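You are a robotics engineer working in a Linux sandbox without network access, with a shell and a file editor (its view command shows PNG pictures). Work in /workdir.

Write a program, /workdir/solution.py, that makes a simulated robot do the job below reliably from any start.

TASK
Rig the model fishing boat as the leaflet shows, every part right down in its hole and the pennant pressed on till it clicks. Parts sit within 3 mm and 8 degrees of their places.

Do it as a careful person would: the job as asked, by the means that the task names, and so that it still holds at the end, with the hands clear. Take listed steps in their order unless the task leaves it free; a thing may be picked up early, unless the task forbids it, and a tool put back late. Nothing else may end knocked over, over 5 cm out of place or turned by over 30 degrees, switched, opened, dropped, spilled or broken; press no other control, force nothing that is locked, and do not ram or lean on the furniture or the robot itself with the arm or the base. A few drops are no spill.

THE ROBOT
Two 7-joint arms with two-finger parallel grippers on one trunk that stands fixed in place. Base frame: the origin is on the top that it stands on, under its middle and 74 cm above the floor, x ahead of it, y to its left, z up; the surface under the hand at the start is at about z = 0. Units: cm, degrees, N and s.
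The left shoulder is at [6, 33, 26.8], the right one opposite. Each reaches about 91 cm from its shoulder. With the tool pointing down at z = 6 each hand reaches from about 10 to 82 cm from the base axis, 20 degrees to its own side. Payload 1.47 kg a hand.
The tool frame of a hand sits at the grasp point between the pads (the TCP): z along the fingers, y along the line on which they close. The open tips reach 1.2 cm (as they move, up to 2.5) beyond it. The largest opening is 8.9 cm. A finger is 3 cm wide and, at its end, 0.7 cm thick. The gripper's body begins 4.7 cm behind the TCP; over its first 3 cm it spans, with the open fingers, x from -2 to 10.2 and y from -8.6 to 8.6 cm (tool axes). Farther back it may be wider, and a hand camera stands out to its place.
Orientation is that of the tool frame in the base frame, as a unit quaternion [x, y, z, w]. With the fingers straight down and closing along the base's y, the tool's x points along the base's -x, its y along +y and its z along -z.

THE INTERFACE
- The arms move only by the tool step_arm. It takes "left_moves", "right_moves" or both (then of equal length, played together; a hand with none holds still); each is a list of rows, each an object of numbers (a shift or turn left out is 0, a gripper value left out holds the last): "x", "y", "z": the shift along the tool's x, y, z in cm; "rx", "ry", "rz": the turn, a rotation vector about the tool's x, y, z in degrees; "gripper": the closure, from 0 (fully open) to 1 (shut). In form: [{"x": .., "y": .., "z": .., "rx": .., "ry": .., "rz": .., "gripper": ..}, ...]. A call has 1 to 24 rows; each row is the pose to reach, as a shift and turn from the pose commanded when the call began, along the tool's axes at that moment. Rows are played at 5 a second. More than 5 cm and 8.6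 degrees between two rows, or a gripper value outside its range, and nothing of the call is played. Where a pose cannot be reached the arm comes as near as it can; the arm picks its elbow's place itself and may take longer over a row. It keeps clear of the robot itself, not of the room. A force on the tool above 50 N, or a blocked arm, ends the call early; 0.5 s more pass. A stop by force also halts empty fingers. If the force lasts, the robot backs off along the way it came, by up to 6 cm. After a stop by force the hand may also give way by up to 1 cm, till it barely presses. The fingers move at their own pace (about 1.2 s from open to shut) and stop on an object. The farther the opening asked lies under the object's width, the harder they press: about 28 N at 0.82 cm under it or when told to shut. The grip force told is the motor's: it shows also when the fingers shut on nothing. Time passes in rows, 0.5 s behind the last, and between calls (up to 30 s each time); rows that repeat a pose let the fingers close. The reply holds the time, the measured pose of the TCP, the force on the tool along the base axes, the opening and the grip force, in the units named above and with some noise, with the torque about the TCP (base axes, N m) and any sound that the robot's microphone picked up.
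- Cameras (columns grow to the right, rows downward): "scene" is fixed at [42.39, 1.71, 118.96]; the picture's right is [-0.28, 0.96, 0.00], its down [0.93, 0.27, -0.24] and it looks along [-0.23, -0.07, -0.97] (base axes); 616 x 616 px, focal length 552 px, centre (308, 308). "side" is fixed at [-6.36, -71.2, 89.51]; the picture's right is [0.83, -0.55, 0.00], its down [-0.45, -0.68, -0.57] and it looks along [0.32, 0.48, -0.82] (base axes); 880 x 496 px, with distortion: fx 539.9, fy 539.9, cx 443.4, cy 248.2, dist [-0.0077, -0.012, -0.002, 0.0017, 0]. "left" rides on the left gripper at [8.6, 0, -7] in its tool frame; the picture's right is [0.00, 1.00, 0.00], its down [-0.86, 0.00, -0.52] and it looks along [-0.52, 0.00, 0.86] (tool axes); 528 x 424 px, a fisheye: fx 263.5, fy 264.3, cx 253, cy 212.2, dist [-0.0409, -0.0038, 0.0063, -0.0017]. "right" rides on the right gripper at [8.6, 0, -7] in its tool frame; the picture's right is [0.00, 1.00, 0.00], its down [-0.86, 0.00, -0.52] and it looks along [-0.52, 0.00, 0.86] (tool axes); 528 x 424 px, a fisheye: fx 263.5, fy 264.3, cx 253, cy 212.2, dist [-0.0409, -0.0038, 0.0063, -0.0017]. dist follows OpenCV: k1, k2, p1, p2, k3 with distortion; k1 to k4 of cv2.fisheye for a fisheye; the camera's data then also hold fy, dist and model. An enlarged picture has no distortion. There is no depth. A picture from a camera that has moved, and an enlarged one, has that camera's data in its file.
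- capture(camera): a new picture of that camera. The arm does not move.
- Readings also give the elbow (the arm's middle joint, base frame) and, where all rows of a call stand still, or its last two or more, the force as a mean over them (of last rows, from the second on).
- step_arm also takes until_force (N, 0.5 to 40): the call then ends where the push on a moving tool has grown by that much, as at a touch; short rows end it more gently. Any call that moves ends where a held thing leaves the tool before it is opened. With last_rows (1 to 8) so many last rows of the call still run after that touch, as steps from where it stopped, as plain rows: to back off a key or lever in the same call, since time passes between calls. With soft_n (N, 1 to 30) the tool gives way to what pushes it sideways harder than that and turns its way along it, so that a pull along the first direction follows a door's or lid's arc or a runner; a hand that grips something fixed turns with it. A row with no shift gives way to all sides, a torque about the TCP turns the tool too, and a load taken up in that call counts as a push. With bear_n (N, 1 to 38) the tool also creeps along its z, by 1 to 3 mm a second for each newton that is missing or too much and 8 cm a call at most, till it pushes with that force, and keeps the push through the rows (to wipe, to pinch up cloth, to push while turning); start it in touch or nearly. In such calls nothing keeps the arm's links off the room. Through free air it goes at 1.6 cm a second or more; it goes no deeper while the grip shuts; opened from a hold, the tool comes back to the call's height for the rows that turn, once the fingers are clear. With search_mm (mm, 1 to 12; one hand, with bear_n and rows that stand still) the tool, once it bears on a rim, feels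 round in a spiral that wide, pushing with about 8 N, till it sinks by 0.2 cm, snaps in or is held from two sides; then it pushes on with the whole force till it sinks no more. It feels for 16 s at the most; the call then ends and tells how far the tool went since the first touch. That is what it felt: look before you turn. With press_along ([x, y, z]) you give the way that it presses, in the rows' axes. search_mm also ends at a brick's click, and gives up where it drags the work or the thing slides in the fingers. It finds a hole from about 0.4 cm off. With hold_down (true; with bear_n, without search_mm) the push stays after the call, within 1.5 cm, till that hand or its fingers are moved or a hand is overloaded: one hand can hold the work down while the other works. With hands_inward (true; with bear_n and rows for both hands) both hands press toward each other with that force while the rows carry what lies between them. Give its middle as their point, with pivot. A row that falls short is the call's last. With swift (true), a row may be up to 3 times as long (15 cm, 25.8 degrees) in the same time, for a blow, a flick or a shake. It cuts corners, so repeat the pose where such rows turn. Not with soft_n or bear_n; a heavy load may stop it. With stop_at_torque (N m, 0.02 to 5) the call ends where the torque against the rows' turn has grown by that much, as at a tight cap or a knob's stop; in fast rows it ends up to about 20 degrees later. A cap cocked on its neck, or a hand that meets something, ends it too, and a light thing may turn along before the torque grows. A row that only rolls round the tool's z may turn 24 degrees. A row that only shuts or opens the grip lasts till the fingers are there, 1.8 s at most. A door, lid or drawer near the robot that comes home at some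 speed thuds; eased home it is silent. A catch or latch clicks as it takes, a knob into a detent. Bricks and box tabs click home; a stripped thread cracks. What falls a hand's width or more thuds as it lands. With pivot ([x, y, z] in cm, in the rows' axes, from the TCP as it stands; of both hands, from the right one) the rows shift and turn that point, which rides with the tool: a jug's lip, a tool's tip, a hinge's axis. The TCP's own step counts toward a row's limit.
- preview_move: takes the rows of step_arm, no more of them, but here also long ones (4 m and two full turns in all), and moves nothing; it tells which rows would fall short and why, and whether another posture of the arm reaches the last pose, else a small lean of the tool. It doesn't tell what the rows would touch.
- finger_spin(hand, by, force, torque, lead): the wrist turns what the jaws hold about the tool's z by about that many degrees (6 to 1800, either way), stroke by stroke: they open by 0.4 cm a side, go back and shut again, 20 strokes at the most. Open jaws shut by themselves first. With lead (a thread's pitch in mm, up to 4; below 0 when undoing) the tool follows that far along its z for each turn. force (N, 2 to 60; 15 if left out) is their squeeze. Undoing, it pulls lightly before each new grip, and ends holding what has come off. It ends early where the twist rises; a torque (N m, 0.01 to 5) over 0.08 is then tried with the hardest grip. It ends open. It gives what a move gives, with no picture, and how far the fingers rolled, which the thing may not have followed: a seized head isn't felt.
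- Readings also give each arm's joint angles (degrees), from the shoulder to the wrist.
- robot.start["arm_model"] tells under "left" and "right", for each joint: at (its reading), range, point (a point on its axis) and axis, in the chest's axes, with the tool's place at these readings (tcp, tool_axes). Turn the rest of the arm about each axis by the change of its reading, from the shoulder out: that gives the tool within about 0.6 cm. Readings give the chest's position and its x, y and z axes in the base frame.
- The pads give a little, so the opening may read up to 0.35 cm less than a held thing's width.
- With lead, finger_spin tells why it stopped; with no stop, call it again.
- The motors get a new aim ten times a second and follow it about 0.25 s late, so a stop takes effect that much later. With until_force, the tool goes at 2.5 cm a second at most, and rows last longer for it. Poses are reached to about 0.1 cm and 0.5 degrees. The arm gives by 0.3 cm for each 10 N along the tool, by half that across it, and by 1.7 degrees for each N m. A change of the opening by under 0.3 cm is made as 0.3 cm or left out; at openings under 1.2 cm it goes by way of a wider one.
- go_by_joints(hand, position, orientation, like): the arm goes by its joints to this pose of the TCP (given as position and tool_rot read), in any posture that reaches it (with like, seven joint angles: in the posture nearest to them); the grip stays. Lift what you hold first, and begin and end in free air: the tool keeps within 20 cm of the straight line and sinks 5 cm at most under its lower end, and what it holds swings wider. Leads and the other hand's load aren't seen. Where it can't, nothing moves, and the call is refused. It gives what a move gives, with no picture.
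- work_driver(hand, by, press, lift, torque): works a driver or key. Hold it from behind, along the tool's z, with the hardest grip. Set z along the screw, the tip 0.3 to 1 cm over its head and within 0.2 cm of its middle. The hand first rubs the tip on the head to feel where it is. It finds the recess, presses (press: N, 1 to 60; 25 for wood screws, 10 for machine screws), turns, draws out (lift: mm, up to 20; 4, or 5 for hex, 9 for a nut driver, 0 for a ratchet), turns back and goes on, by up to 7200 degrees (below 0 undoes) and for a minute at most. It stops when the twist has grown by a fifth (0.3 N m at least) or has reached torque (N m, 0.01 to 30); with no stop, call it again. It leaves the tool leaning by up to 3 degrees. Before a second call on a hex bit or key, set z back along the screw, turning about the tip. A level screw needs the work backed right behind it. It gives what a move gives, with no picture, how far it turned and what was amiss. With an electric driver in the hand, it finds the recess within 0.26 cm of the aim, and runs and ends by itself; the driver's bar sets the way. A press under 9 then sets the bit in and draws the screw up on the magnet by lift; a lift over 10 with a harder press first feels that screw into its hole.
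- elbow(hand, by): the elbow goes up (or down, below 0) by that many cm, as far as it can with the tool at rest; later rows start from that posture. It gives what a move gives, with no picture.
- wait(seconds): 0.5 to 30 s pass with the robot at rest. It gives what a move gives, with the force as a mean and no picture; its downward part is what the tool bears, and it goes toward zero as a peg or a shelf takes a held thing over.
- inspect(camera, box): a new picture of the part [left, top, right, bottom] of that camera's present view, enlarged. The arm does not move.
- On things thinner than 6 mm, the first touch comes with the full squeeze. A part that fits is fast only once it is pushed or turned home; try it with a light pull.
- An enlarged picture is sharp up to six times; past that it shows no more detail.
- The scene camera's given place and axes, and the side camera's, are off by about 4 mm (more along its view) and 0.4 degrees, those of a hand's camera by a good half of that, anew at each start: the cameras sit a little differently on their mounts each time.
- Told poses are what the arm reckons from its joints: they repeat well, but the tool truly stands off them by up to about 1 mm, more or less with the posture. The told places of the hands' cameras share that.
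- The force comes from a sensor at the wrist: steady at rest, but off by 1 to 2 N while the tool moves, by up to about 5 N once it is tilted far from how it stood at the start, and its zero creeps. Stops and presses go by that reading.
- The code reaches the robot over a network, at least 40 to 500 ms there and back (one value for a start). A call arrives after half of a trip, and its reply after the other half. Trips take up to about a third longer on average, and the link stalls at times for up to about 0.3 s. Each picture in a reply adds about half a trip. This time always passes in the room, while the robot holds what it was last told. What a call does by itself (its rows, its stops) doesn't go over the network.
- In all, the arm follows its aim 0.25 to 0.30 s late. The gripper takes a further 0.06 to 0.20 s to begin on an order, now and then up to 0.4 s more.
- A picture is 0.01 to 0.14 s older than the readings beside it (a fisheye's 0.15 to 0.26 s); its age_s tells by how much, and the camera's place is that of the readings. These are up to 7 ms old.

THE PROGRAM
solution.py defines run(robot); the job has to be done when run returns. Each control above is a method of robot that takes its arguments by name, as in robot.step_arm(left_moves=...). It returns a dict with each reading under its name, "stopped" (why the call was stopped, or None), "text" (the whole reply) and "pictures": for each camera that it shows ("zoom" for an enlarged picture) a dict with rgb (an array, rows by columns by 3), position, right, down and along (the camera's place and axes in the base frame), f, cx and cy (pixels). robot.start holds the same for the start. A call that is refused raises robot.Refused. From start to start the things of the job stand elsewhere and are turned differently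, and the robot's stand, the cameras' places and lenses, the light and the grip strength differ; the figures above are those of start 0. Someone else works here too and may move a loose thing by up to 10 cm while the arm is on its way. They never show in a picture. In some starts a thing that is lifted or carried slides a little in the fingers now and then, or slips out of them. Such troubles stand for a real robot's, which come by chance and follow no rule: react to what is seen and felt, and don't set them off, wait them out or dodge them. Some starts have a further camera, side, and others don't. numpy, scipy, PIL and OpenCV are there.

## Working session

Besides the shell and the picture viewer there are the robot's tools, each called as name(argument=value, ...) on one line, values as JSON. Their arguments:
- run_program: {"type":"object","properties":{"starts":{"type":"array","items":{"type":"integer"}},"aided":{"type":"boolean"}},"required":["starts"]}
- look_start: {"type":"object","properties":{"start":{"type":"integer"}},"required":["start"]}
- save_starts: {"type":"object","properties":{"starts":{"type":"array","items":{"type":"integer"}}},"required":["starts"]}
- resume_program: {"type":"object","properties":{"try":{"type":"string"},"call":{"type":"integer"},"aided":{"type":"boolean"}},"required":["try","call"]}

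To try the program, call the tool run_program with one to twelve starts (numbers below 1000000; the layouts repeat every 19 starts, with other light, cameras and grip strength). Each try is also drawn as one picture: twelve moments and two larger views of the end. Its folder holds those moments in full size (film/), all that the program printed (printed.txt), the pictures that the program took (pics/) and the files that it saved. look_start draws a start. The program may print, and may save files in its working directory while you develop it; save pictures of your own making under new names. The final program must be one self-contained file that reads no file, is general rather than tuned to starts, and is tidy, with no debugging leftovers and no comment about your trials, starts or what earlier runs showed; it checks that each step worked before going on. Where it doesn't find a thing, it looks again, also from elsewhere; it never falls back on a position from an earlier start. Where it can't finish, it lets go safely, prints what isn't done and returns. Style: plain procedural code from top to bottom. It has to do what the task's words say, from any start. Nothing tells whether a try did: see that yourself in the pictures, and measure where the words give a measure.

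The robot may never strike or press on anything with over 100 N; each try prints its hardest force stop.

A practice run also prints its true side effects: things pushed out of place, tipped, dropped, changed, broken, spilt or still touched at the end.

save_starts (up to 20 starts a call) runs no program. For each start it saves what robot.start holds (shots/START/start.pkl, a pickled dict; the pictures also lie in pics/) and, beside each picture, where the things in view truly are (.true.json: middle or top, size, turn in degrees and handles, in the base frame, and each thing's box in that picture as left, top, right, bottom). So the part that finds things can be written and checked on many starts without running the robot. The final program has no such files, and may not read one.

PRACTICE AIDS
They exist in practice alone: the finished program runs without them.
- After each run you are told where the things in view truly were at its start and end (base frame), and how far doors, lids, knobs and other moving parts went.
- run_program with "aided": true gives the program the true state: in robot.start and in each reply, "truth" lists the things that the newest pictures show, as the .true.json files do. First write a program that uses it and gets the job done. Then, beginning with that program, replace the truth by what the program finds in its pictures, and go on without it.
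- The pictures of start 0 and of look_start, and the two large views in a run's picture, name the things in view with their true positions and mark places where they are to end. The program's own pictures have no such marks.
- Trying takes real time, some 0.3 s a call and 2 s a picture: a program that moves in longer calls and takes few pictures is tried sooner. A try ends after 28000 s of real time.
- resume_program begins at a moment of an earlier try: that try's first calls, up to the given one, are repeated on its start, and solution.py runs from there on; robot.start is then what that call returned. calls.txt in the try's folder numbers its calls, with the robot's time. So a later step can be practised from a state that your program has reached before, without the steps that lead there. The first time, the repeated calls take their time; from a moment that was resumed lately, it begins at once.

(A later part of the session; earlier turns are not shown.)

```bash
cd /workdir && cat src/c_arms.py src/d_motion.py
```

```text
# ---------------------------------------------------------------- the arms and the room they need

HANDS = ("left", "right")
OTHER = {"left": "right", "right": "left"}
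MIRROR = {"left": np.array([1.0, -1, 1]), "right": np.ones(3)}
WIDEST = 8.87
CAMERA = pose((8.6, 0, -7), turn(EY, -31.15) @ turn(EZ, 90))

# The right arm stretched upright, from its shoulder; the left one is its mirror image.
JOINTS = np.array([(0, 0, 0), (0, 0, 0), (0, 0, 0), (5.25, 0, 29.3),
                   (-2.5, 0, 63.55), (-2.5, 0, 63.55), (-10.1, 0, 88.23)])
LOWEST = np.array([-163, -104, -163, 40, -163, -83, -160])
HIGHEST = np.array([163, 106, 163, 174, 163, 166, 160])
PARKED = np.array([-150.0, -8, 80, 84, 0, 90, 0])
# Balls that cover the links: link, x, y, z, radius.
LINK_BALLS = np.array([
    (1, 0, 7, 0, 5.8), (1, 0, 8, 6, 5), (1, 0, 7, 11, 5.5), (1, 0, 1, 11, 5.5), (1, 0, 0, 17, 4.8),
    (2, 1, 0, 23, 4.8), (2, 5.25, 3, 29.3, 5.3), (2, 5.25, -2, 29.3, 5),
    (3, 5.25, -7, 29.3, 5.3), (3, 1, -8, 33, 4.5), (3, -2.5, -6.5, 37, 5), (3, -2.5, 0, 38, 5),
    (3, -2.5, 0, 43, 4.6), (4, -2.5, 0, 48, 4.6), (4, -2.5, -4, 53, 4), (4, -2.5, -6, 58, 3.8),
    (4, -2.5, -4.5, 63.5, 4.6), (5, -2.5, 1.5, 63.5, 4.8), (5, -9.5, 0, 59.5, 4.3),
    (5, -10.1, 0, 65, 4.3)])
UPPER_ARM, FOREARM, WRIST, HAND, PALM = slice(0, 5), slice(5, 15), slice(15, None), slice(21, None), slice(21, 22)
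FOOT_BALLS = np.array([(0, 0, -25, 6.8), (0, 0, -19, 5.4), (0, 0, -13, 5.4), (0, 0, -7, 5.4), (0, 0, 0, 5.7)])
POST_BALLS = np.array([(0, 0, 3, 5.5), (0, 0, 9, 5.5), (4, 0, 10, 3), (-7, 0, 10, 5), (-9.5, 1, 79, 8)]
                      + [(0.5 - 0.207 * z, 0, z, 3) for z in range(14, 76, 3)])

now = {}       # the robot, its newest reply, and what is known about each hand
places = {}    # the pose of each thing that has been found and is not in a hand


def tip_reach(width):
    """How far the finger tips stand beyond the TCP at that opening."""
    return np.sqrt(5.5 ** 2 - (width / 2 - 0.89) ** 2) - 2.9


def both_sides(balls):
    return np.vstack([balls, np.multiply(balls, (1, -1, 1, 1))])


def rough_hand(width):
    """A few large balls that cover the gripper, in the tool frame."""
    y, z = width / 2, tip_reach(width)
    body = [(0, 0, -18, 4.8), (0, 0, -12.5, 4.5), (9.2, 0, -8.4, 2.2), (6, 0, -10.8, 2.4)]
    side = [(0, y + 0.4, z - 1.4, 1.9), (0, y + 0.9, z - 4, 2), (0, 3.2 + 0.35 * width, z - 7, 2.5),
            (0, 2.2, -7.6, 3.3)]
    return np.vstack([body, both_sides(side)])


def fine_hand(width):
    """Many small balls that follow the fingers closely and the rest of the gripper with room to spare."""
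    y, z = width / 2, tip_reach(width)
    side = [(x, y + 0.33, z - 0.33 - 0.7 * i, 0.33) for x in np.linspace(-1.27, 1.27, 5) for i in range(6)]
    side += [(x, y + out, z - 0.12, 0.17) for x in (-1.48, 1.48) for out in (0.1, 0.58)]
    side += [(x, y + 0.8, z - 1.35 - 0.9 * i, 0.58) for x in (-0.3, 0.3) for i in range(4)]
    for x in (-0.9, 0.9):
        side += [(x, y + 1.2, z - 4.7, 1.15), (x, y + 2.7, z - 6.1, 1.6)]
        side += [(x, across, -6.1, 2.25) for across in (0.7, 2.2, 3.7)]
    side += [(0, 3.8 + 0.35 * width, z - 7.2, 2.3), (0, 2.2, -9, 3.6)]
    body = [(0, 0, -18, 5.4), (0, 0, -15, 5), (0, 0, -12, 4.9),
            (9.3, 0, -8.3, 2.5), (7.3, 0, -10, 2.4), (5.2, 0, -11.3, 2.4)]
    return np.vstack([body, both_sides(side)])


def hinge(degrees, joint):
    """Rotation matrices for angles of a joint; the even joints turn about z, the odd ones about y."""
    c, s = np.cos(np.radians(degrees)), np.sin(np.radians(degrees))
    i, j, k = (2, 0, 1) if joint % 2 else (0, 1, 2)
    axes = np.zeros((len(c), 3, 3))
    axes[:, i, i], axes[:, j, j], axes[:, j, i], axes[:, i, j], axes[:, k, k] = c, c, s, -s, 1
    return axes


def link_frames(hand, postures):
    """Axes (mirrored for the left arm) and joint points of all links in each posture."""
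    postures = np.atleast_2d(postures)
    axes, points = np.empty((len(postures), 7, 3, 3)), np.empty((len(postures), 7, 3))
    frame, point = np.diag(MIRROR[hand]), now[hand]["shoulder"]
    for joint in range(7):
        point = point + frame @ (JOINTS[joint] - JOINTS[max(joint - 1, 0)])
        frame = frame @ hinge(postures[:, joint], joint)
        axes[:, joint], points[:, joint] = frame, point
    return axes, points


def tool_at(hand, posture):
    axes, points = link_frames(hand, posture)
    return pose(points[0, 6], axes[0, 6] * MIRROR[hand] * (-1, -1, 1))


def postures_for(hand, T):
    """A spread of the postures within the joints' range that put the tool at T."""
    roll = np.tile(np.arange(-160.0, 161, 5), 2)
    flange = MIRROR[hand][:, None] * T[:3, :3] * MIRROR[hand] * (-1, -1, 1)
    last = flange @ hinge(-roll, 6)
    wrist = MIRROR[hand] * (T[:3, 3] - now[hand]["shoulder"]) - last @ (JOINTS[6] - JOINTS[5])
    upper, fore = JOINTS[3], JOINTS[4] - JOINTS[3]
    bend = ((wrist ** 2).sum(1) - upper @ upper - fore @ fore) / (2 * np.sqrt((upper @ upper) * (fore @ fore)))
    elbow = np.degrees(np.arccos(bend.clip(-1, 1)) + np.arccos(unit(upper) @ unit(fore)))
    before = -fore - upper @ hinge(elbow, 3)
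    after = -np.einsum("nji,nj->ni", last, wrist)
    sine = -after[:, 1] / before[:, 0]
    swing = np.arcsin(sine.clip(-1, 1))
    swing[len(roll) // 2:] = np.pi - swing[len(roll) // 2:]
    nod = np.arctan2(before[:, 0] * np.cos(swing), before[:, 2]) - np.arctan2(after[:, 0], after[:, 2])
    outer = np.column_stack([elbow, np.degrees(swing), np.degrees(nod), roll])
    ball = last @ (hinge(outer[:, 0], 3) @ hinge(outer[:, 1], 4) @ hinge(outer[:, 2], 5)).transpose(0, 2, 1)
    inner = np.degrees([np.arctan2(ball[:, 1, 2], ball[:, 0, 2]), np.arccos(ball[:, 2, 2].clip(-1, 1)),
                        np.arctan2(ball[:, 2, 1], -ball[:, 2, 0])]).T
    found = np.hstack([inner, outer])[(abs(bend) < 1) & (abs(sine) < 1)]
    found = np.vstack([found, found * (1, -1, 1, 1, 1, 1, 1) + (180, 0, 180, 0, 0, 0, 0)])
    found = (found + 180) % 360 - 180
    return found[in_range(found)]


def in_range(postures):
    return ((postures >= LOWEST) & (postures <= HIGHEST)).all(-1)


def strain(postures):
    """How awkward postures are: twisted, or near the end of a joint's range."""
    share = (2 * postures - LOWEST - HIGHEST) / (HIGHEST - LOWEST)
    return 0.6 * (share ** 10).sum(-1) + share ** 2 @ (0.5, 0.1, 0.9, 0, 0.9, 0.1, 0.1)


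def follow(hand, posture, poses):
    """The postures through which the arm follows the poses with the least motion, or None."""
    way = []
    for T in poses:
        for _ in range(8):
            axes, points = (value[0] for value in link_frames(hand, posture))
            tool = axes[6] * MIRROR[hand] * (-1, -1, 1)
            error = np.r_[(T[:3, 3] - points[6]) / 30, cv2.Rodrigues(T[:3, :3] @ tool.T)[0].ravel()]
            if error @ error < 1e-5:
                break
            spins = np.array([axes[j, :, 1] if j % 2 else axes[j, :, 2] for j in range(7)]) * MIRROR[hand][1]
            rates = np.vstack([np.cross(spins, points[6] - points).T / 30, spins.T])
            posture = posture + np.degrees(rates.T @ np.linalg.solve(rates @ rates.T + 1e-4 * np.eye(6), error))
        if error @ error >= 1e-5 or not in_range(posture):
            return None
        way.append(posture)
    return np.array(way)


def arm_balls(hand, postures, tool_balls):
    """Centres (posture, ball, xyz) and radii of the balls of the links and of the tool."""
    axes, points = link_frames(hand, postures)
    link = np.r_[LINK_BALLS[:, 0].astype(int), np.full(len(tool_balls), 6)]
    local = np.vstack([LINK_BALLS[:, 1:4] - JOINTS[link[:len(LINK_BALLS)]],
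                       tool_balls[:, :3] * MIRROR[hand] * (-1, -1, 1)])
    centres = np.einsum("nbij,bj->nbi", axes[:, link], local) + points[:, link]
    return centres, np.r_[LINK_BALLS[:, 4], tool_balls[:, 3]]


def ball_gaps(centres, radii, other_centres, other_radii):
    """For each posture, the least gap between two sets of balls."""
    squares = ((centres ** 2).sum(-1)[..., None] + (other_centres ** 2).sum(-1)[..., None, :]
               - 2 * centres @ np.swapaxes(other_centres, -1, -2))
    return (np.sqrt(abs(squares)) - radii[:, None] - other_radii).min((-1, -2))


def robot_gaps(hand, centres, radii, other_arm):
    """For each posture, the least gap to the post, to the other arm and within the arm itself."""
    own_foot, other_foot = (FOOT_BALLS + np.r_[now[side]["shoulder"], 0] for side in (hand, OTHER[hand]))
    fixed, feet = np.vstack([POST_BALLS, other_foot, other_arm]), np.vstack([own_foot[:4], other_foot])
    return np.min([ball_gaps(centres, radii, fixed[:, :3], fixed[:, 3]),
                   ball_gaps(centres[:, PALM], radii[PALM] + 1.7, feet[:, :3], feet[:, 3]),
                   ball_gaps(centres[:, WRIST], radii[WRIST], own_foot[:, :3], own_foot[:, 3]),
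                   ball_gaps(centres[:, WRIST], radii[WRIST], centres[:, UPPER_ARM], radii[UPPER_ARM]),
                   ball_gaps(centres[:, HAND], radii[HAND], centres[:, FOREARM], radii[FOREARM])], axis=0)


def room_gaps(room, centres, radii, enough=5.0):
    """For each set of balls, the least gap (up to enough) to the things and the table."""
    gaps = centres[..., 2] - radii - room["floor"]
    for group in (radii < 1, radii >= 1):
        if group.any():
            far = room["tree"].query(centres[..., group, :], distance_upper_bound=radii[group].max() + enough)[0]
            gaps[..., group] = np.minimum(gaps[..., group], far - radii[group] - room.get("spare", 0))
    return np.minimum(gaps.min(-1), enough)


def free_gaps(hand, postures, tool_balls, room, other_arm, enough=5.0):
    """For each posture, the least gap of the whole arm to anything."""
    centres, radii = arm_balls(hand, postures, tool_balls)
    moving = slice(FOREARM.start, None)
    return np.minimum(room_gaps(room, centres[:, moving], radii[moving], enough),
                      robot_gaps(hand, centres, radii, other_arm))


def find_way(hand, first, last, tool_balls, room, other_arm, direct):
    """Postures from first to last between which the joints may turn evenly, or None."""
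    chance = now["chance"]
    ends = free_gaps(hand, [first, last], tool_balls, room, other_arm) - 0.3
    for count, margin in ((0, 3), (150, 3), (400, 2), (800, 1.2)):
        share, raised = chance.random((2, count, 1))
        nodes = first + (last - first) * (1.4 * share - 0.2).clip(0, 1)
        nodes[:, 1::2] += ((-25, 50, 0) - nodes[:, 1::2]) * raised ** 2
        nodes += chance.normal(size=(count, 7)) * chance.random((count, 1)) * (10 + count / 15)
        nodes = np.vstack([first, last, nodes[in_range(nodes)]])
        keep = free_gaps(hand, nodes, tool_balls, room, other_arm) > margin + 1
        keep[:2] = True
        nodes = nodes[keep][:200]
        lengths = np.linalg.norm((nodes[:, None] - nodes) * (1, 1.5, 1, 1.2, 0.6, 0.6, 0.25), axis=2) + 10
        lengths[:2, :2] *= direct
        for _ in range(1 + count):
            before = dijkstra(lengths, indices=1, return_predecessors=True)[1]
            if before[0] < 0:
                break
            route = [0]
            while route[-1] != 1:
                route.append(before[route[-1]])
            for a, b in zip(route, route[1:]):
                steps = np.linspace(nodes[a], nodes[b], int(abs(nodes[a] - nodes[b]).max() / 2) + 2)
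                eased = [gap + 0.1 * abs(steps - end).max(1) for gap, end in zip(ends, (first, last))]
                needed = np.minimum(np.min(eased, axis=0), margin)
                if (free_gaps(hand, steps, tool_balls, room, other_arm, margin) < needed).any():
                    lengths[a, b] = lengths[b, a] = 0
                    lengths[[a, b]] *= 1.08
                    lengths[:, [a, b]] *= 1.08
                    break
            else:
                return nodes[route]
    return None


# ---------------------------------------------------------------- moving

TALLEST = 27.0    # the arms stay above this height until they have seen what stands on the table


class Trouble(Exception):
    """A step did not work."""


class OutOfReach(Trouble):
    """An arm cannot get to where it is wanted."""


def note_readings(reply):
    for hand in HANDS:
        axes = Rotation.from_quat(reply[hand + "_tool_rot"]).as_matrix()
        now[hand].update(tool=pose(reply[hand + "_position"], axes),
                         posture=np.array(reply[hand + "_joint angles"]),
                         width=float(np.clip(reply[hand + "_grip_width"], 0, WIDEST)),
                         force=np.array(reply[hand + "_wrist_force"]))
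    now["heard"] += str(reply.get("heard", ""))
    hand = holder()
    if hand and ("left the tool" in (reply["stopped"] or "") or now[hand]["width"] < 0.4 * now[hand]["bite"] - 0.1):
        raise Trouble(f"the {lose(hand)} has slipped out")
    return reply


def holder():
    return next((hand for hand in HANDS if now[hand]["holds"]), None)


def held_pose(hand):
    return now[hand]["tool"] @ now[hand]["hold"]


def lose(hand):
    """Note that the hand no longer has its part, and where that was; gives its name."""
    arm = now[hand]
    name = arm["holds"]
    now["lost"][name] = held_pose(hand)
    arm.update(holds=None, hold=None)
    return name


def begin(robot):
    places.clear()
    now.clear()
    now.update(robot=robot, chance=np.random.default_rng(0), floor=TALLEST, seated=[], lost={}, laid=set(), heard="")
    for hand in HANDS:
        shoulder = np.add(robot.start["chest position"], robot.start["arm_model"][hand]["point"][0])
        now[hand] = dict(shoulder=shoulder, camera=CAMERA, holds=None, hold=None, tried=[])
    note_readings(robot.start)


def step(hand, rows, **options):
    return note_readings(now["robot"].step_arm(**{hand + "_moves": rows}, **options))


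def play(hand, poses, **options):
    """Move the tool through the poses, one in each row."""
    ways = inverse(now[hand]["tool"]) @ np.array(poses)
    rows = np.hstack([ways[:, :3, 3], turn_vector(ways[:, :3, :3])]).tolist()
    return step(hand, [dict(zip(("x", "y", "z", "rx", "ry", "rz"), row)) for row in rows], **options)


def move(hand, goal, stride=2.5, **options):
    """Move the tool straight to the goal, by at most a stride in each row."""
    way = inverse(now[hand]["tool"]) @ goal
    count = int(np.clip(np.ceil(max(np.linalg.norm(way[:3, 3]) / stride, turn_angle(way) / 6)), 1, 24))
    change = np.r_[way[:3, 3], np.radians(turn_vector(way[:3, :3]))]
    return play(hand, [now[hand]["tool"] @ twist(change * (i + 1) / count) for i in range(count)], **options)


def set_opening(hand, width):
    return step(hand, [{"gripper": float(np.clip(1 - width / WIDEST, 0, 1))}] * 2)


def room_without(*names, **more):
    """What the arms must keep off: the table, all things but those named, and any more that are given."""
    crusts = [apply(T, SHAPES[kind(name)]["crust"]) for name, T in {**places, **more}.items() if name not in names]
    return dict(tree=cKDTree(np.vstack(crusts + [POST_BALLS[:1, :3]]), balanced_tree=False), floor=now["floor"])


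def gripper_poses(hand, tool=None, wider=0.0):
    """The poses of the fingers and the palm, as they are or with the tool elsewhere and opened wider."""
    tool, width = now[hand]["tool"] if tool is None else tool, now[hand]["width"] + wider
    finger = pose((0, width / 2, tip_reach(width) - 0.1))
    return {f"palm {hand}": tool,
            **{f"finger {hand} {wider} {side}": tool @ pose(axes=turn(EZ, side)) @ finger for side in (0, 180)}}


def load_balls(name, hold):
    """Balls that cover a part at that pose in the hand."""
    centres = thin(SHAPES[kind(name)]["crust"], 1.6)
    return np.column_stack([apply(hold, centres), np.full(len(centres), 0.8)])


def tool_balls(hand):
    arm = now[hand]
    balls = rough_hand(arm["width"])
    return np.vstack([balls, load_balls(arm["holds"], arm["hold"])]) if arm["holds"] else balls


def standing_arm(hand, posture=None):
    """The balls of an arm that stands still, where it is or in the posture given."""
    centres, radii = arm_balls(hand, now[hand]["posture"] if posture is None else posture, tool_balls(hand))
    return np.column_stack([centres[0], radii])


def check_arrival(hand, reply):
    if reply["stopped"]:
        raise Trouble(f"the {hand} arm was stopped: {reply['stopped']}")


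def is_safe_hop(hand, postures, room):
    """Whether one call keeps the tool near its line, and the elbow clear even if it takes the laziest posture."""
    a, b, c = tools = [tool_at(hand, posture) for posture in postures]
    if np.linalg.norm(b[:3, 3] - (a[:3, 3] + c[:3, 3]) / 2) > 12 or b[2, 3] < min(a[2, 3], c[2, 3]) - 2.5:
        return False
    lazy = follow(hand, postures[0], tools)
    centres, radii = arm_balls(hand, [*postures, postures[0] if lazy is None else lazy[-1]], np.empty((0, 4)))
    gap = room_gaps(room, centres[1:3, FOREARM.start:], radii[FOREARM.start:], 14).min()
    return gap == 14 or np.linalg.norm(centres[3] - centres[2], axis=1).max() < max(gap - 2, 1.5)


def swing(hand, first, last, room):
    """Turn the joints evenly from the first posture to the last, in safe hops."""
    middle, goal = first + (last - first) * now["chance"].uniform(0.4, 0.6), tool_at(hand, last)
    if is_safe_hop(hand, [first, middle, last], room):
        check_arrival(hand, note_readings(now["robot"].go_by_joints(
            hand=hand, position=goal[:3, 3].tolist(), like=last.tolist(),
            orientation=Rotation.from_matrix(goal[:3, :3]).as_quat().tolist())))
    else:
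        swing(hand, first, middle, room)
        swing(hand, middle, last, room)


def trace(hand, posture, room, other_arm):
    """Lead the tool some way toward where that posture has it, if the arm can follow it freely."""
    arm, poses = now[hand], [now[hand]["tool"]]
    for between in np.linspace(arm["posture"], posture, 200):
        if not is_near(tool_at(hand, between), poses[-1], 3, 5):
            poses.append(tool_at(hand, between))
    poses = [*poses, tool_at(hand, posture)][:25]
    postures = follow(hand, arm["posture"], poses)
    if postures is not None:
        gaps = free_gaps(hand, postures, tool_balls(hand), room, other_arm)
        if gaps.min() > min(1, gaps[0] - 0.3):
            check_arrival(hand, play(hand, poses[1:]))


def travel(hand, posture):
    """Take the arm to that posture by a free way; where the robot refuses one, in rows or by another."""
    arm, room, other_arm = now[hand], room_without(), standing_arm(OTHER[hand])
    for refusals in range(10):
        there = is_near(arm["tool"], tool_at(hand, posture), 0.7, 1)
        if there and abs(arm["posture"] - posture).max() < 1 + 8 * refusals:
            return
        way = find_way(hand, arm["posture"], posture, tool_balls(hand), room, other_arm, refusals % 3 < 2)
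        if way is None:
            break
        try:
            for first, last in zip(way, way[1:]):
                swing(hand, first, last, room)
            return
        except now["robot"].Refused:
            trace(hand, last, room, other_arm)
    raise OutOfReach(f"the {hand} arm finds no way")


def is_parked(hand):
    return abs(now[hand]["posture"] - PARKED).max() < 10


def park(hand):
    if not is_parked(hand):
        travel(hand, PARKED)


def go(hand, posture):
    """Take the arm to the posture, after clearing the other away unless that holds out a part."""
    if holder() != OTHER[hand]:
        park(OTHER[hand])
    travel(hand, posture)
```

```bash
cd /workdir && cat src/e_vision.py
```

```text
# ---------------------------------------------------------------- matching shapes to pictures

EDGE_DIRECTIONS = 8
UPRIGHT = 0.04    # how much an upright match is favoured over a lying one
GRID = np.array([pose((x, y, 0)) - pose() for x in range(-5, 6) for y in range(-5, 6)])    # level shifts of a pose
TINT = np.array([[1, -1, 0], [0, -1, 1], [1 / 3, 1 / 3, 1 / 3]], np.float32)
# Mean and spread of log(red / green), log(blue / green) and log(brightness / that of the table).
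COLOURS = {
    "table": ((-0.11, -0.23, 0.0), (0.045, 0.05, 0.25)), "green": ((-0.23, -0.36, -0.18), (0.08, 0.06, 0.25)),
    "wood": ((0.3, -0.46, 0.22), (0.055, 0.07, 0.18)), "brown": ((0.41, -0.48, 0.0), (0.07, 0.09, 0.22)),
    "dark": ((0.38, -0.34, -0.45), (0.07, 0.12, 0.32)), "black": ((0.08, -0.14, -0.7), (0.11, 0.11, 0.32)),
    "white": ((0.09, -0.15, 0.45), (0.08, 0.08, 0.28)), "red": ((0.72, -0.3, -0.25), (0.11, 0.12, 0.25)),
    "juice": ((0.68, -0.52, -0.6), (0.18, 0.16, 0.25)), "yellow": ((0.35, -0.85, -0.1), (0.1, 0.17, 0.3)),
    "blue": ((-0.05, 0.42, -0.15), (0.13, 0.2, 0.3))}


def read_picture(hand, shot):
    """Prepare an enlarged picture: its true camera pose, its edges and what stands in its way."""
    told = Rotation.from_matrix(np.column_stack([shot["right"], shot["down"], shot["along"]])).as_matrix()
    arm = now[hand]
    arm["tool"] = tool = pose(shot["position"], told) @ inverse(CAMERA)
    smooth = cv2.GaussianBlur(shot["rgb"].astype(np.float32), (0, 0), 1.0)
    slopes = np.array([cv2.Sobel(smooth, -1, 1, 0), cv2.Sobel(smooth, -1, 0, 1)]) / 8
    grain = np.percentile(np.sqrt((slopes[:, ::4, ::4] ** 2).sum((0, 3))), 35)
    return dict(smooth=smooth, slopes=slopes, faint=max(1.5, 2.5 * grain), f=shot["f"],
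                centre=np.array([shot["cx"], shot["cy"]]) - 0.5, size=np.array(smooth.shape[1::-1]),
                camera=tool @ arm["camera"], tool=tool, hand=hand, distances=[],
                gripper={**gripper_poses("left"), **gripper_poses("right")})


def snap(hand, points, least=3.0):
    """An enlarged picture from the hand's camera that shows these points, and at least that many cm."""
    lens = now["robot"].start["pictures"][hand]
    seen = apply(inverse(now[hand]["tool"] @ now[hand]["camera"]), np.atleast_2d(points))
    seen = np.vstack([seen, seen.mean(0) + box(least, least, 0)])
    matrix = np.array([[lens["f"], 0, lens["cx"]], [0, lens["fy"], lens["cy"]], [0, 0, 1]])
    flat = seen[None, :, :2] / seen[None, :, 2:].clip(1)
    pixels = cv2.fisheye.distortPoints(flat, matrix, np.array(lens["dist"]))[0].clip((70, 20), (440, 370))
    middle, half = (pixels.min(0) + pixels.max(0)) / 2, (np.ptp(pixels, axis=0) / 2 + 8).clip(36, 160)
    frame = np.r_[middle - half, middle + half].clip(0).astype(int).tolist()
    time.sleep(0.25)    # pictures are older than the readings, so the arm must have stood still a while
    return read_picture(hand, now["robot"].inspect(camera=hand, box=frame)["pictures"]["zoom"])


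def project(picture, points):
    seen = apply(inverse(picture["camera"]), points)
    return seen[..., :2] / seen[..., 2:].clip(0.5) * picture["f"] + picture["centre"]


def sight(picture, pixels):
    """The directions in which the camera sees these pixels."""
    flat = (pixels - picture["centre"]) / picture["f"]
    return flat @ picture["camera"][:3, :2].T + picture["camera"][:3, 2]


def in_frame(picture, pixels, border=4):
    return ((pixels > border) & (pixels < picture["size"] - 1 - border)).all(-1)


def screens(picture, *but):
    """The poses of all that is known to stand in the picture, but for the things named."""
    things = {**places, **picture["gripper"]}
    for hand in HANDS:
        if now[hand]["holds"]:
            tool = picture["tool"] if hand == picture["hand"] else now[hand]["tool"]
            things[now[hand]["holds"]] = tool @ now[hand]["hold"]
    return {name: T for name, T in things.items() if name not in but}


def first_hits(picture, things, targets):
    """For the line of sight to each target: the share of it at which it meets a thing, and that colour."""
    eye = picture["camera"][:3, 3]
    rays = unit(targets - eye)
    shares, colours = np.full(len(targets), np.inf), np.full(len(targets), "table", "U8")
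    for name, T in things.items():
        body, back = SHAPES[kind(name)], inverse(T)
        middle = apply(T, body["middle"]) - eye
        near = np.flatnonzero(middle @ middle - (rays @ middle) ** 2 < body["radius"] ** 2)
        if len(near):
            hits = ray_hits(body, apply(back, eye), apply(back, targets[near]))
            nearer = hits.min(1) < shares[near]
            shares[near[nearer]] = hits.min(1)[nearer]
            colours[near[nearer]] = body["colours"][hits.argmin(1)[nearer]]
    return shares, colours


def view_of(picture, name, *with_it):
    """The picture made ready for matching one thing against all else that is known."""
    return dict(picture, body=SHAPES[kind(name)], screens=screens(picture, name, *with_it))


def in_work_area(points):
    """Whether a loose part may lie at each point: on the table, this side of the bottles, not behind the leaflet."""
    x, y, _ = np.transpose(points)
    inside = (-6 < x) & (x < 75) & ((places["clutter"][1, 3] - 8 if "clutter" in places else -80) < y) & (y < 100)
    if "leaflet" in places:
        behind, aside, _ = apply(inverse(places["leaflet"]), points).T
        inside &= (behind < 1) | (abs(aside) > 21)
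    return inside


def colour_gains(view):
    """For each colour, at half size: how much better it explains each pixel than the known things do."""
    if "gains" not in view:
        tints = np.log(view["smooth"][::2, ::2] + 8) @ TINT.T
        rows, columns = np.mgrid[2:view["size"][1]:6, 2:view["size"][0]:6]
        eye, rays = view["camera"][:3, 3], sight(view, np.column_stack([columns.ravel(), rows.ravel()]))
        depths, expected = first_hits(view, view["screens"], eye + rays)
        expected[np.isinf(depths) & ~in_work_area(eye - rays * eye[2] / rays[:, 2:].clip(max=-1e-3))] = "any"
        view["depths"], expected = np.float32(depths.reshape(rows.shape)), expected.reshape(rows.shape)
        casts = np.vstack([tints[1::3, 1::3][expected == colour] - mean for colour, (mean, _) in COLOURS.items()])
        casts = np.vstack([casts[abs(casts[:, :2]).max(1) < 0.14], [(0, 0, 4.7)] * 50])
        tints -= np.median(casts, axis=0)
        odds = {colour: -0.25 * (((tints - np.float32(mean)) / np.float32(spread)) ** 2).sum(2)
                for colour, (mean, spread) in COLOURS.items()}
        best = np.max(list(odds.values()), axis=0).clip(-3)
        likeness = {colour: np.exp(odd - best) for colour, odd in odds.items()}
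        explained = np.zeros_like(best)
        for colour in np.unique(expected):
            around = cv2.dilate(np.float32(expected == colour), np.ones((3, 3)))
            explained = np.maximum(explained, cv2.resize(around, best.shape[::-1]) * likeness.get(colour, 1))
        view["gains"] = {colour: like - explained for colour, like in likeness.items()}
    return view["gains"]


def edge_distances(view):
    """For each direction of an edge's normal: the distance from each pixel to the nearest such edge."""
    if not view["distances"]:
        gx, gy = view["slopes"]
        edges = cv2.Canny(np.int16(gx * 16), np.int16(gy * 16), view["faint"] * 10, view["faint"] * 20,
                          L2gradient=True) > 0
        doubled = np.arctan2((2 * gx * gy).sum(2), (gx * gx - gy * gy).sum(2))
        for direction in np.arange(EDGE_DIRECTIONS) * 2 * np.pi / EDGE_DIRECTIONS:
            others = np.ones(edges.shape, np.uint8)
            others[edges] = np.cos(doubled[edges] - direction) < 0.76
            view["distances"].append(cv2.distanceTransform(others, cv2.DIST_L2, 3).clip(0, 1000))
    return view["distances"]


def direction_bins(vectors):
    return np.round(np.arctan2(vectors[:, 1], vectors[:, 0]) / np.pi * EDGE_DIRECTIONS).astype(int) % EDGE_DIRECTIONS


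def outline(view, T, spacing=0.1):
    """Points of the body at which the picture should show an edge, the edge's normal there, and their solids.

    Each direction gets the points of 12 cm of edges at most, so that short ends count beside long sides.
    """
    body, eye = view["body"], apply(inverse(T), view["camera"][:3, 3])
    ends = body["corners"][body["ends"]]
    facing = np.einsum("ekj,ej->ek", body["normals"], eye - ends[:, 0])
    edges = np.flatnonzero((facing[:, 0] * facing[:, 1] < 0) & (body["colours"][body["owner"]] != "any"))
    lengths = np.linalg.norm(np.cross(ends[edges, 1] - ends[edges, 0], unit(ends[edges].mean(1) - eye)), axis=1)
    directions = direction_bins(np.diff(project(view, apply(T, ends[edges])), axis=1)[:, 0])
    stations = np.arange(spacing / 2, lengths.sum(), spacing)
    on = np.searchsorted(np.cumsum(lengths), stations)
    share = ((np.cumsum(lengths)[on] - stations) / lengths[on])[:, None]
    edges = edges[on]
    points = ends[edges, 0] * share + ends[edges, 1] * (1 - share)
    shown = in_frame(view, project(view, apply(T, points)))
    groups = [np.flatnonzero(shown & (directions[on] == direction)) for direction in range(EDGE_DIRECTIONS)]
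    shown = np.concatenate([group[::int(len(group) * spacing / 12) + 1] for group in groups])
    points, edges = points[shown], edges[shown]
    outward = unit(np.cross(ends[edges, 1] - ends[edges, 0], points - eye))
    outward *= np.sign((outward * body["normals"][edges].sum(1)).sum(1))[:, None]
    pixel = outward * np.linalg.norm(points - eye, axis=1, keepdims=True) / view["f"]
    own = body["owner"][edges]
    within, beside = ray_hits(body, eye, points - 0.6 * pixel), ray_hits(body, eye, points + 1.5 * pixel)
    keep = np.isfinite(within.min(1)) & (within.argmin(1) == own) & (beside.min(1) > 0.97)
    keep &= (beside.min(1) > 1.02) | (body["colours"][beside.argmin(1)] != body["colours"][own])
    hidden = first_hits(view, view["screens"], apply(T, np.vstack([points - 2 * pixel, points + 3 * pixel])))[0]
    keep &= hidden.reshape(2, -1).min(0) > 1 - 0.3 / np.linalg.norm(points - eye, axis=1)
    return points[keep], unit((outward[keep] @ T[:3, :3].T @ view["camera"][:3, :3])[:, :2]), own[keep]


def visible_dots(view, T, count=400):
    """Points of the body's surface that the picture should show, their colours and their shares of its view."""
    body, eye = view["body"], apply(inverse(T), view["camera"][:3, 3])
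    dots, colours = body["dots"][:count], body["colours"][body["dot_owner"][:count]]
    facing = (body["dot_normals"][:count] * unit(eye - dots)).sum(1)
    keep = (facing > 0.15) & (colours != "any")
    keep[keep] = ray_hits(body, eye, dots[keep]).min(1) > 0.9999
    whole = facing[keep].sum()
    keep &= in_frame(view, project(view, apply(T, dots)))
    keep[keep] = first_hits(view, view["screens"], apply(T, dots[keep]))[0] > 0.99
    return dots[keep], colours[keep], facing[keep] / max(whole, 1e-9)


def rate(view, T, poses, slack):
    """How well edges and colours in the view suit each of these poses near T, within the slack (cm)."""
    def values(image, points, shrink):
        pixels = project(view, apply_each(poses, points))
        return cv2.remap(image, np.float32(pixels / shrink), None, cv2.INTER_LINEAR, borderMode=cv2.BORDER_REPLICATE)

    scale = view["f"] / np.linalg.norm(apply(T, view["body"]["middle"]) - view["camera"][:3, 3])
    scores = np.zeros(len(poses))
    points, normals, _ = outline(view, T, 0.17)
    directions = direction_bins(normals)
    counts = np.bincount(directions, minlength=EDGE_DIRECTIONS)
    for direction in np.flatnonzero(counts):
        apart = values(edge_distances(view)[direction], points[directions == direction], 1)
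        near = 1 / (1 + (apart / np.hypot(1.2, slack * scale)) ** 2)
        scores += near.mean(1) * counts[direction] ** 0.7 / ((counts ** 0.7).sum() + 5)
    dots, colours, shares = visible_dots(view, T)
    for colour in np.unique(colours):
        scores += 0.5 * values(colour_gains(view)[colour], dots[colours == colour], 2) @ shares[colours == colour]
    return scores


def nearest_edges(picture, pixels, normals, reach):
    """Along each normal, the offset (pixels) to the likeliest edge and how clear that edge is."""
    offsets = np.arange(-reach - 1, reach + 2.0)
    grid = (pixels[:, None] + normals[:, None] * offsets[:, None]).astype(np.float32)
    gx, gy = (cv2.remap(slope, grid, None, cv2.INTER_LINEAR) for slope in picture["slopes"])
    nx, ny = normals.T[:, :, None, None]
    across, along = np.linalg.norm(gx * nx + gy * ny, axis=2), np.linalg.norm(gx * ny - gy * nx, axis=2)
    before, here, after = across[:, :-2], across[:, 1:-1], across[:, 2:]
    clear = ((here - 2 * along[:, 1:-1]).clip(0) / picture["faint"]) ** 2
    clear = clear / (clear + 1) * (here > before) * (here >= after)
    best = np.arange(len(pixels)), (clear * here ** 0.25 * np.exp(-(offsets[1:-1] / reach) ** 2)).argmax(1)
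    fraction = (before - after)[best] / (2 * (before - 2 * here + after)[best] - 1e-9)
    return offsets[1:-1][best[1]] + fraction.clip(-1, 1), clear[best]


def refine(views, T, frame, play, change=np.zeros(6), reaches=(8, 5, 3, 2)):
    """Pull the outline onto the edges in all the views; each solid may seem a little thicker or thinner.

    The play is the expected error of T along and about the frame's axes, the change a first guess at it.
    Gives the pose, and the share of the outline that then lies on an edge.
    """
    inner, solids = inverse(frame) @ T, np.eye(len(views[0]["body"]["solids"]))
    T, support = frame @ twist(change * play) @ inner, 0.0
    for reach in reaches:
        rows = []
        for view in views:
            points, normals, owners = outline(view, T)
            if len(points) < 10:
                continue
            points = apply(T, points)
            offsets, clear = nearest_edges(view, project(view, points), normals, reach)
            seen = apply(inverse(view["camera"]), points)
            scale = view["f"] / seen[:, 2:]
            pull = np.column_stack([normals, -(normals * seen[:, :2]).sum(1) / seen[:, 2]]) * scale
            pull = pull @ view["camera"][:3, :3].T @ frame[:3, :3]
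            rates = np.hstack([pull, np.cross(apply(inverse(frame), points), pull)]) * play
            swells = solids[owners] * scale * 0.012
            rows.append(np.column_stack([offsets, clear, np.hypot(1.5, 0.03 * scale), rates, swells]))
        if not rows:
            return T, 0.0
        rows = np.vstack(rows)
        (offsets, clear, noise), rates = rows[:, :3].T, rows[:, 3:]
        so_far, misses = np.r_[change, np.zeros(len(solids))], offsets
        for _ in range(5):
            weighted = rates.T * clear / noise ** 2 / (1 + (misses / np.maximum(reach / 3, noise / 2)) ** 2)
            update = np.linalg.solve(weighted @ rates + np.eye(len(so_far)), weighted @ offsets - so_far)
            misses = offsets - rates @ update
        change = change + update[:6]
        T = frame @ twist(change * play) @ inner
        support = np.mean(clear * (abs(misses) < noise))
    return T, support


def fit(views, T, frame, play):
    """The pose near T that suits the views best, and its support; frame and play as for refine."""
    chance, play = np.random.default_rng(0), np.asarray(play)
    inner = inverse(frame) @ T
    extent = max(play[:3].max(), play[3:].max() * views[0]["body"]["radius"])
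    best = np.zeros((1, 6))
    for spread in (1.3, 0.4, 0.15, 0.05)[:2 + 2 * (extent > 0.25)]:
        changes = np.vstack([best, best[chance.integers(len(best), size=1200)] + spread * chance.normal(size=(1200, 6))])
        poses = frame @ twists(changes * play) @ inner
        scores = np.mean([rate(view, poses[0], poses, 0.25 * spread * extent) for view in views], axis=0)
        order = np.argsort(0.002 * (changes ** 2).sum(1) - scores)
        best = changes[order[:12]]
    results = [refine(views, T, frame, play, change) for change in (np.zeros(6), best[0])]
    return results[int(results[1][1] > results[0][1] + 0.01)]


def widening_fit(views, T, frame, play, wider_plays):
    """A fit within the play or, where that is poor, a clearly better one within the wider plays."""
    T, support = fit(views, T, frame, play)
    for number, wider in enumerate(wider_plays):
        if support < (0.72 if number else 0.86):
            other = fit(views, T, frame, wider)
            T, support = other if other[1] > support + 0.08 else (T, support)
    return T, support


def best_first(matches):
    return sorted(matches, key=lambda match: -match[0])


def likely_spots(view):
    """Spots (strength, pixel) at which the colours of the view's thing gather unexplained."""
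    body, gains = view["body"], colour_gains(view)
    blur = 0.07 * np.sqrt(body["area"]) * view["f"] / view["camera"][2, 3]
    colours, counts = np.unique(body["colours"][body["dot_owner"]], return_counts=True)
    shrink = max(1, int(blur / 2))
    heat = 0
    for colour, share in zip(colours, counts / counts.sum()):
        if colour != "any":
            gain = cv2.resize(gains[colour].clip(0), None, fx=1 / shrink, fy=1 / shrink, interpolation=cv2.INTER_AREA)
            inner, outer = (ndimage.gaussian_filter(gain, wide * blur / shrink, mode="constant") for wide in (1, 3))
            telling = 0.1 if colour in ("white", "black") else 1
            heat = heat + np.sqrt(telling * share * (inner - outer).clip(0))
    rows, columns = np.nonzero(heat == ndimage.maximum_filter(heat, int(4 * blur / shrink) | 1).clip(0.05))
    return zip(heat[rows, columns], np.column_stack([columns, rows]) * 2 * shrink + shrink - 1)


def best_rests(view, name, pixel, level):
    """The best matches (score, pose) of the thing resting at that level about that pixel."""
    body, eye, ray = view["body"], view["camera"][:3, 3], sight(view, pixel)
    pitch = 0.12 + 0.05 * body["radius"]
    shifts, matches = GRID * pitch, []
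    for rest in rest_poses(name):
        twins = len(same_turns(name, 12)) if abs(rest[2, 2]) > 0.99 else 1
        for yaw in range(0, 360 // twins, 12):
            T = pose(level * EZ, turn(EZ, yaw)) @ rest
            facing = (-body["dot_normals"][:400] @ T[:3, :3].T @ ray).clip(0)
            seen = apply(T, facing @ body["dots"][:400] / facing.sum())
            T = shifted(T, eye + ray * (seen[2] - eye[2]) / ray[2] - seen)
            scores = rate(view, T, T + shifts, pitch)
            matches.append((scores.max() + UPRIGHT * rest[2, 2], T + shifts[scores.argmax()]))
    results = []
    for _, T in best_first(matches)[:5]:
        frame = pose(apply(T, body["middle"]))
        reach = int(np.clip(1.5 * pitch * view["f"] / eye[2], 3, 16))
        T = refine([view], T, frame, (pitch, pitch, 0.005, 0.0005, 0.0005, 0.15), reaches=(reach, reach, 3, 2))[0]
        results.append((rate(view, T, T[None], 0.05)[0] + UPRIGHT * (T[2, 2] - 1), T))
    return results


def search(name, pictures, allowed, spots):
    """Matches (score, pose) of the thing at rest at the likeliest spots that are allowed, the best first."""
    seeds = []
    for picture in pictures:
        view, eye = view_of(picture, name), picture["camera"][:3, 3]
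        for heat, pixel in likely_spots(view):
            ray = sight(view, pixel)
            on_table = eye - ray * eye[2] / min(ray[2], -1e-3)
            if allowed(on_table):
                seeds.append((heat, view, pixel, on_table))
    matches = []
    for _, view, pixel, on_table in best_first(seeds)[:spots]:
        matches += best_rests(view, name, pixel, 0.0)
        for top in TOPS if name in SEATS else ():
            if np.isfinite(first_hits(view, {top: places[top]}, on_table[None])[0][0]):
                matches += best_rests(view, name, pixel, places[top][2, 3])
    apart, middle = [], SHAPES[kind(name)]["middle"]
    for score, T in best_first(matches):
        point = apply(T, middle)
        if allowed(point) and all(np.linalg.norm(point - apply(known, middle)) > 4 for _, known in apart):
            apart.append((score, T))
    return apart


def colour_cloud(views, colour, cells):
    """How well the views that show these points in space agree that each has that colour, unexplained."""
    votes = 0
    for view in views:
        gains, pixels = np.float32(colour_gains(view)[colour]), np.float32(project(view, cells))
        gains = cv2.dilate(np.minimum(gains, 2 * gains), np.ones((3, 3)))
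        shown = cv2.remap(view["depths"], pixels / 6, None, cv2.INTER_NEAREST)
        shown = shown > apply(inverse(view["camera"]), cells)[..., 2] - 0.5
        votes = votes + shown * cv2.remap(gains, pixels / 2, None, cv2.INTER_LINEAR)
    return (0.5 + 0.5 * votes / len(views)).clip(0) ** 4


def search_space(name, pictures, target):
    """Matches (score, pose) of a thing that may lean in any way about the target, the best first."""
    views, body = [view_of(picture, name) for picture in pictures], SHAPES[kind(name)]
    chance, pitch = np.random.default_rng(0), (13 + body["radius"]) / 60
    corner, size = target * (1, 1, 0) - (60 * pitch, 60 * pitch, 0), np.array([120, 120, 60])
    cells = corner + pitch * np.indices(size).reshape(3, size[0], -1).transpose(1, 2, 0)
    dots, colours = body["dots"][:200], body["colours"][body["dot_owner"][:200]]
    clouds = {colour: colour_cloud(views, colour, cells).reshape(size) for colour in np.unique(colours)}
    poses = twists(np.hstack([np.zeros((20000, 3)), Rotation.random(20000, chance).as_rotvec()]))
    for some, (colour, cloud) in zip(np.array_split(poses, len(clouds)), clouds.items()):
        odds = np.float64(cloud.ravel()) ** 3 + 1e-12
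        anchors = chance.choice(dots[colours == colour], len(some))
        some[:, :3, 3] = (chance.choice(cells.reshape(-1, 3), len(some), p=odds / odds.sum())
                          - np.einsum("nij,nj->ni", some[:, :3, :3], anchors))
    for blur, count in ((2, 80), (2, 80), (1, 60), (1, 60), (0.5, 40), (0.5, 40), (0.3, 40)):
        scores = 0
        for colour, cloud in clouds.items():
            at = np.moveaxis(apply_each(poses, dots[colours == colour]) - corner, -1, 0) / pitch
            values = ndimage.map_coordinates(ndimage.gaussian_filter(cloud, blur), at, order=1)
            scores = scores + values.mean(1) * np.mean(colours == colour) ** 0.5
        rivals = scores.reshape(-1, 100)
        winners = np.arange(0, len(poses), 100) + rivals.argmax(1)
        best = poses[winners[np.argsort(-scores[winners])[:count]]]
        changes = chance.normal(size=(100 * count, 6)) * blur * pitch * np.repeat((0.7, 1.5 / body["radius"]), 3)
        changes[::100] = 0
        poses = np.repeat(best, 100, axis=0) @ pose(body["middle"]) @ twists(changes) @ pose(-body["middle"])
    starts = []
    for T in best:
        if len(starts) < 10 and not any(is_near(T @ twin, known, 1, 12) for twin in same_turns(name, 12)
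                                        for known in starts):
            starts.append(T)
    play = np.repeat((0.25, 0.8 / body["radius"]), 3)
    ends = [fit(views, T, pose(apply(T, body["middle"])), play)[0] for T in starts]
    return best_first((np.mean([rate(view, T, T[None], 0.05)[0] for view in views]), T) for T in ends)
```

```bash
cd /workdir && cat src/f_finding.py
```

```text
# ---------------------------------------------------------------- finding things

SURE = 0.55    # the share of a thing's outline that must lie on edges for it to count as seen
OVERVIEWS = (32.0, 22.0, 42.0)    # how far ahead the cameras stand for each look over the whole table


def middle_of(name, T=None):
    return apply(places[name] if T is None else T, SHAPES[kind(name)]["middle"])


def corners_of(name, T=None):
    return apply(places[name] if T is None else T, SHAPES[kind(name)]["corners"])


def slot_of(name):
    rack, slot = SLOTS[name]
    return places[rack] @ slot


def seats_of(name, every=30):
    on, seat = SEATS[name]
    return [places[on] @ seat @ T for T in same_turns(name, every)]


def nearest_seat(name, T):
    return min(seats_of(name, 1), key=lambda seat: turn_angle(inverse(seat) @ T))


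def in_slot(name):
    return name in places and is_near(places[name], slot_of(name), 1.5, 12)


def is_home(name):
    return name in places and is_near(places[name], nearest_seat(name, places[name]), 0.3, 7)


def note_place(name, T):
    """Note a thing's new pose, and that of the parts that stand on it."""
    riders = now["seated"] if name == "hull" else [part for part in SLOTS if SLOTS[part][0] == name and in_slot(part)]
    for part in riders:
        places[part] = T @ inverse(places[name]) @ places[part]
    places[name] = T


def look_from(eyes, target, hands=HANDS, alone=True):
    """Bring a hand's camera to the handiest of these points, facing the target; gives that hand."""
    room, choices = room_without(), []
    for hand in hands:
        postures = []
        for eye in eyes:
            along = unit(np.subtract(target, eye))
            across = unit(np.cross(along, EX))
            for roll in range(0, 360, 30):
                axes = np.column_stack([np.cross(across, along), across, along]) @ turn(EZ, roll) @ turn(EY, 16)
                postures.append(postures_for(hand, pose(eye - axes @ CAMERA[:3, 3], axes)))
        postures = np.vstack(postures)
        costs = strain(postures) + abs(postures - now[hand]["posture"]).mean(1) / 200
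        best = np.argsort(costs)[:300]
        if len(best):
            other_arm = standing_arm(OTHER[hand], PARKED) if alone else standing_arm(OTHER[hand]) + (0, 0, 0, 4)
            gaps = free_gaps(hand, postures[best], tool_balls(hand), room, other_arm)
            choices += [(costs[i], hand, postures[i]) for i in best[gaps > 3.5][:1]]
    if not choices:
        raise OutOfReach("no camera can be brought there")
    _, hand, posture = min(choices, key=lambda choice: choice[0])
    if alone:
        park(OTHER[hand])
    travel(hand, posture)
    return hand


def calibrate(hand):
    """Find how the hand's camera truly sits from where it shows the fingers."""
    views = []
    for width, sides in ((2.0, (0,)), (WIDEST, (-5, 5))):
        set_opening(hand, width)
        for side in sides:
            picture = snap(hand, apply(now[hand]["tool"], (0.3, side, tip_reach(width) - 1.8)), 4.4)
            solids = [(colour, apply(inverse(picture["tool"]) @ T, points))
                      for name, T in gripper_poses(hand).items() for colour, points in SHAPES[kind(name)]["solids"]]
            views.append(dict(picture, camera=CAMERA, body=shape(*solids), screens={}))
    play = (0.25, 0.25, 0.5, 0.004, 0.004, 0.004)
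    results = [refine(views, np.eye(4), CAMERA, play, np.r_[0, 0, depth, 0, 0, 0], (60, 40, 25, 15, 8, 5, 3))
               for depth in (-1.5, 0, 1.5)]
    T, support = max(results, key=lambda result: result[1])
    if support > SURE:
        now[hand]["camera"] = inverse(T) @ CAMERA


def overview(ahead):
    """Pictures from above along the whole work area."""
    pictures = []
    for hand, sides in (("right", (-15, -45)), ("left", (45, 15, 75))):
        for side in sides:
            look_from([np.array([ahead, side, 55.0])], (32, side, 0), [hand])
            if now[hand]["camera"] is CAMERA and not now[hand]["holds"]:
                calibrate(hand)
            pictures.append(snap(hand, (32, side, 0), 57))
    return pictures


def find_leaflet(pictures):
    """Find the large white board that stands somewhere behind the hull; tells whether it is there."""
    views = [view_of(picture, "leaflet") for picture in pictures]
    matches = []
    for x, y, yaw in np.mgrid[42:54:11, -16:18:11, -20:25:4].reshape(3, -1).T:
        T = pose((x, places["hull"][1, 3] + y, 0), turn(EZ, yaw))
        scores = sum(rate(view, T, T + GRID, 0.6) for view in views)
        matches.append((scores.max(), T + GRID[scores.argmax()]))
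    results = [refine(views, T, T, (1, 1, 0.01, 0.001, 0.001, 0.05), reaches=(12, 10, 8, 6, 4, 3))
               for _, T in best_first(matches)[:5]]
    T, support = max(results, key=lambda result: result[1])
    if support > 0.75:
        places["leaflet"] = T
    return support > 0.75


def on_table(point):
    return 0 < point[0] < 62


def match_at(name, pictures, T):
    """How well the thing suits the best of the pictures at about that pose."""
    poses = np.array([shifted(T, shift) for shift in np.mgrid[-0.3:0.31:0.3, -0.3:0.31:0.3, 0:1].reshape(3, -1).T])
    return max((rate(view_of(picture, name), T, poses, 0.15).max() for picture in pictures
                if in_frame(picture, project(picture, middle_of(name, T)))), default=0)


def find_top(name, pictures):
    """Find the hull or a rack, near where it stood if that is known; tells whether it is there."""
    old = places.get(name)
    matches = search(name, pictures, on_table, 12)
    if old is not None:
        matches = [(score + 0.25, T) for score, T in matches if is_near(T, old, 14, 181)]
    if not matches or matches[0][0] < 1:
        return False
    T = matches[0][1]
    twins = [T, T @ pose(axes=turn(EZ, 180))]
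    if old is not None:
        T = min(twins, key=lambda twin: turn_angle(inverse(old) @ twin))
    elif name == "sail_rack":
        T = max(twins, key=lambda twin: sum(match_at(part, pictures, twin @ slot)
                                            for part, (rack, slot) in SLOTS.items() if rack == name))
    note_place(name, T)
    return True


def take_stock():
    """Note where everything on the table stands."""
    places.update({"post": pose(), **{"foot " + hand: pose(now[hand]["shoulder"] * (1, 1, 0)) for hand in HANDS}})
    for ahead in OVERVIEWS:
        pictures = overview(ahead)
        if all(name in places or find_top(name, pictures) for name in TOPS) and find_leaflet(pictures):
            break
    else:
        raise Trouble("the hull, a rack or the leaflet is nowhere to be seen")
    places.update({name: slot_of(name) for name in SLOTS if name not in FITTINGS})
    bottles = [T for score, T in search("bottle", pictures, on_table, 14) if score > 0.72]
    places.update({f"bottle {number}": T for number, T in enumerate(bottles)})
    if bottles:
        places["clutter"] = pose(np.median(bottles, axis=0)[:3, 3])
    for name in FITTINGS:
        matches = [(match_at(name, pictures, slot_of(name)), slot_of(name))]
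        places[name] = max(matches + search(name, pictures, in_work_area, 4), key=lambda match: match[0])[1]
    now["floor"] = 0.0


def open_views(name, target, distance):
    """Points at that distance from which a thing at the target is in plain sight, slantwise from above."""
    others = {other: T for other, T in places.items() if other != name}
    eyes = target + distance * lathe([(0.4, 0.92)], sides=8)
    marks = target + box(3, 3, (0, 1))
    hidden = np.array([np.mean(first_hits(dict(camera=pose(eye)), others, marks)[0] < 0.98) for eye in eyes])
    return eyes[hidden <= np.sort(hidden)[2]]


def closer_match(hand, name, T, resting):
    """The match (score, pose) of a part in a close-up: at rest about T, or else more or less in a hole at T."""
    middle = middle_of(name, T)
    view = view_of(snap(hand, middle, 2.6 * SHAPES[kind(name)]["radius"] + 1), name)
    if resting:
        level = min((0, *(places[top][2, 3] for top in TOPS)), key=lambda z: abs(z - corners_of(name, T)[:, 2].min()))
        score, T = max(best_rests(view, name, project(view, middle), level), key=lambda match: match[0])
        askew = fit([view], T, pose(middle_of(name, T)), (0.2, 0.2, 0.2, 0.12, 0.12, 0.05))[0]
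    else:
        askew = fit([view], shifted(T, STROKES[kind(name)] * EZ), T, (0.2, 0.2, 0.2, 0.06, 0.06, 0.05))[0]
        T = fit([view], T, T, (0.15, 0.15, 0.03, 0.02, 0.02, 0.05))[0]
        score = rate(view, T, T[None], 0.05)[0] + 0.15
    askew_score = -np.inf if is_near(askew, T, 0.6, 5) else rate(view, askew, askew[None], 0.05)[0] - 0.08
    return max((score, T), (askew_score, askew), key=lambda match: match[0])


def views_around(name, target):
    """Pictures of a thing's surroundings at the target from each of four sides that a camera can get to."""
    radius, pictures = SHAPES[kind(name)]["radius"], []
    for eyes in target + (30 + radius) * lathe([(0.55, 0.84)], sides=20).reshape(4, 5, 3)[:, 1:4]:
        with contextlib.suppress(OutOfReach):
            pictures.append(snap(look_from(eyes, target), target, 26 + 2 * radius))
    return pictures


def confirm(name, target):
    """Look closely for a part about the target; tells whether it is there."""
    radius = SHAPES[kind(name)]["radius"]
    hand = look_from(open_views(name, target, 30 + radius), target)
    picture = snap(hand, target, 26 + 2 * radius)
    matches = [closer_match(hand, name, T, True) for score, T in search(name, [picture], in_work_area, 3) if score > 0.5]
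    matches += [closer_match(hand, name, T, False) for T in (slot_of(name), seats_of(name)[0])
                if np.hypot(*(middle_of(name, T) - target)[:2]) < 5]
    score, T = max(matches, key=lambda match: match[0], default=(0, None))
    if score > 0.85:
        places[name] = T
    return score > 0.85


def locate(name):
    """Find a thing anew: first where it was seen last, then all over the table."""
    loose = name in SEATS and name not in now["seated"]
    if loose:
        places.pop(name, None)
        below = np.array([middle_of(name, now["lost"][name]) * (1, 1, 0)])
        share = first_hits(dict(camera=pose(below[0] + 10 * EZ)), {top: places[top] for top in TOPS}, below)[0][0]
        if confirm(name, below[0] + (12 - 10 * min(share, 1)) * EZ):
            return
    for ahead in OVERVIEWS:
        pictures = overview(ahead)
        found = [find_top(top, pictures) for top in TOPS]
        if not loose and found[0]:
            return
        if loose:
            matches = [(match_at(name, pictures, T), T) for T in (slot_of(name), seats_of(name)[0])]
            matches += search(name, pictures, in_work_area, 8)
            if any(confirm(name, middle_of(name, T)) for _, T in best_first(matches)[:3]):
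                return
    raise Trouble(f"the {name} is nowhere to be seen")
```

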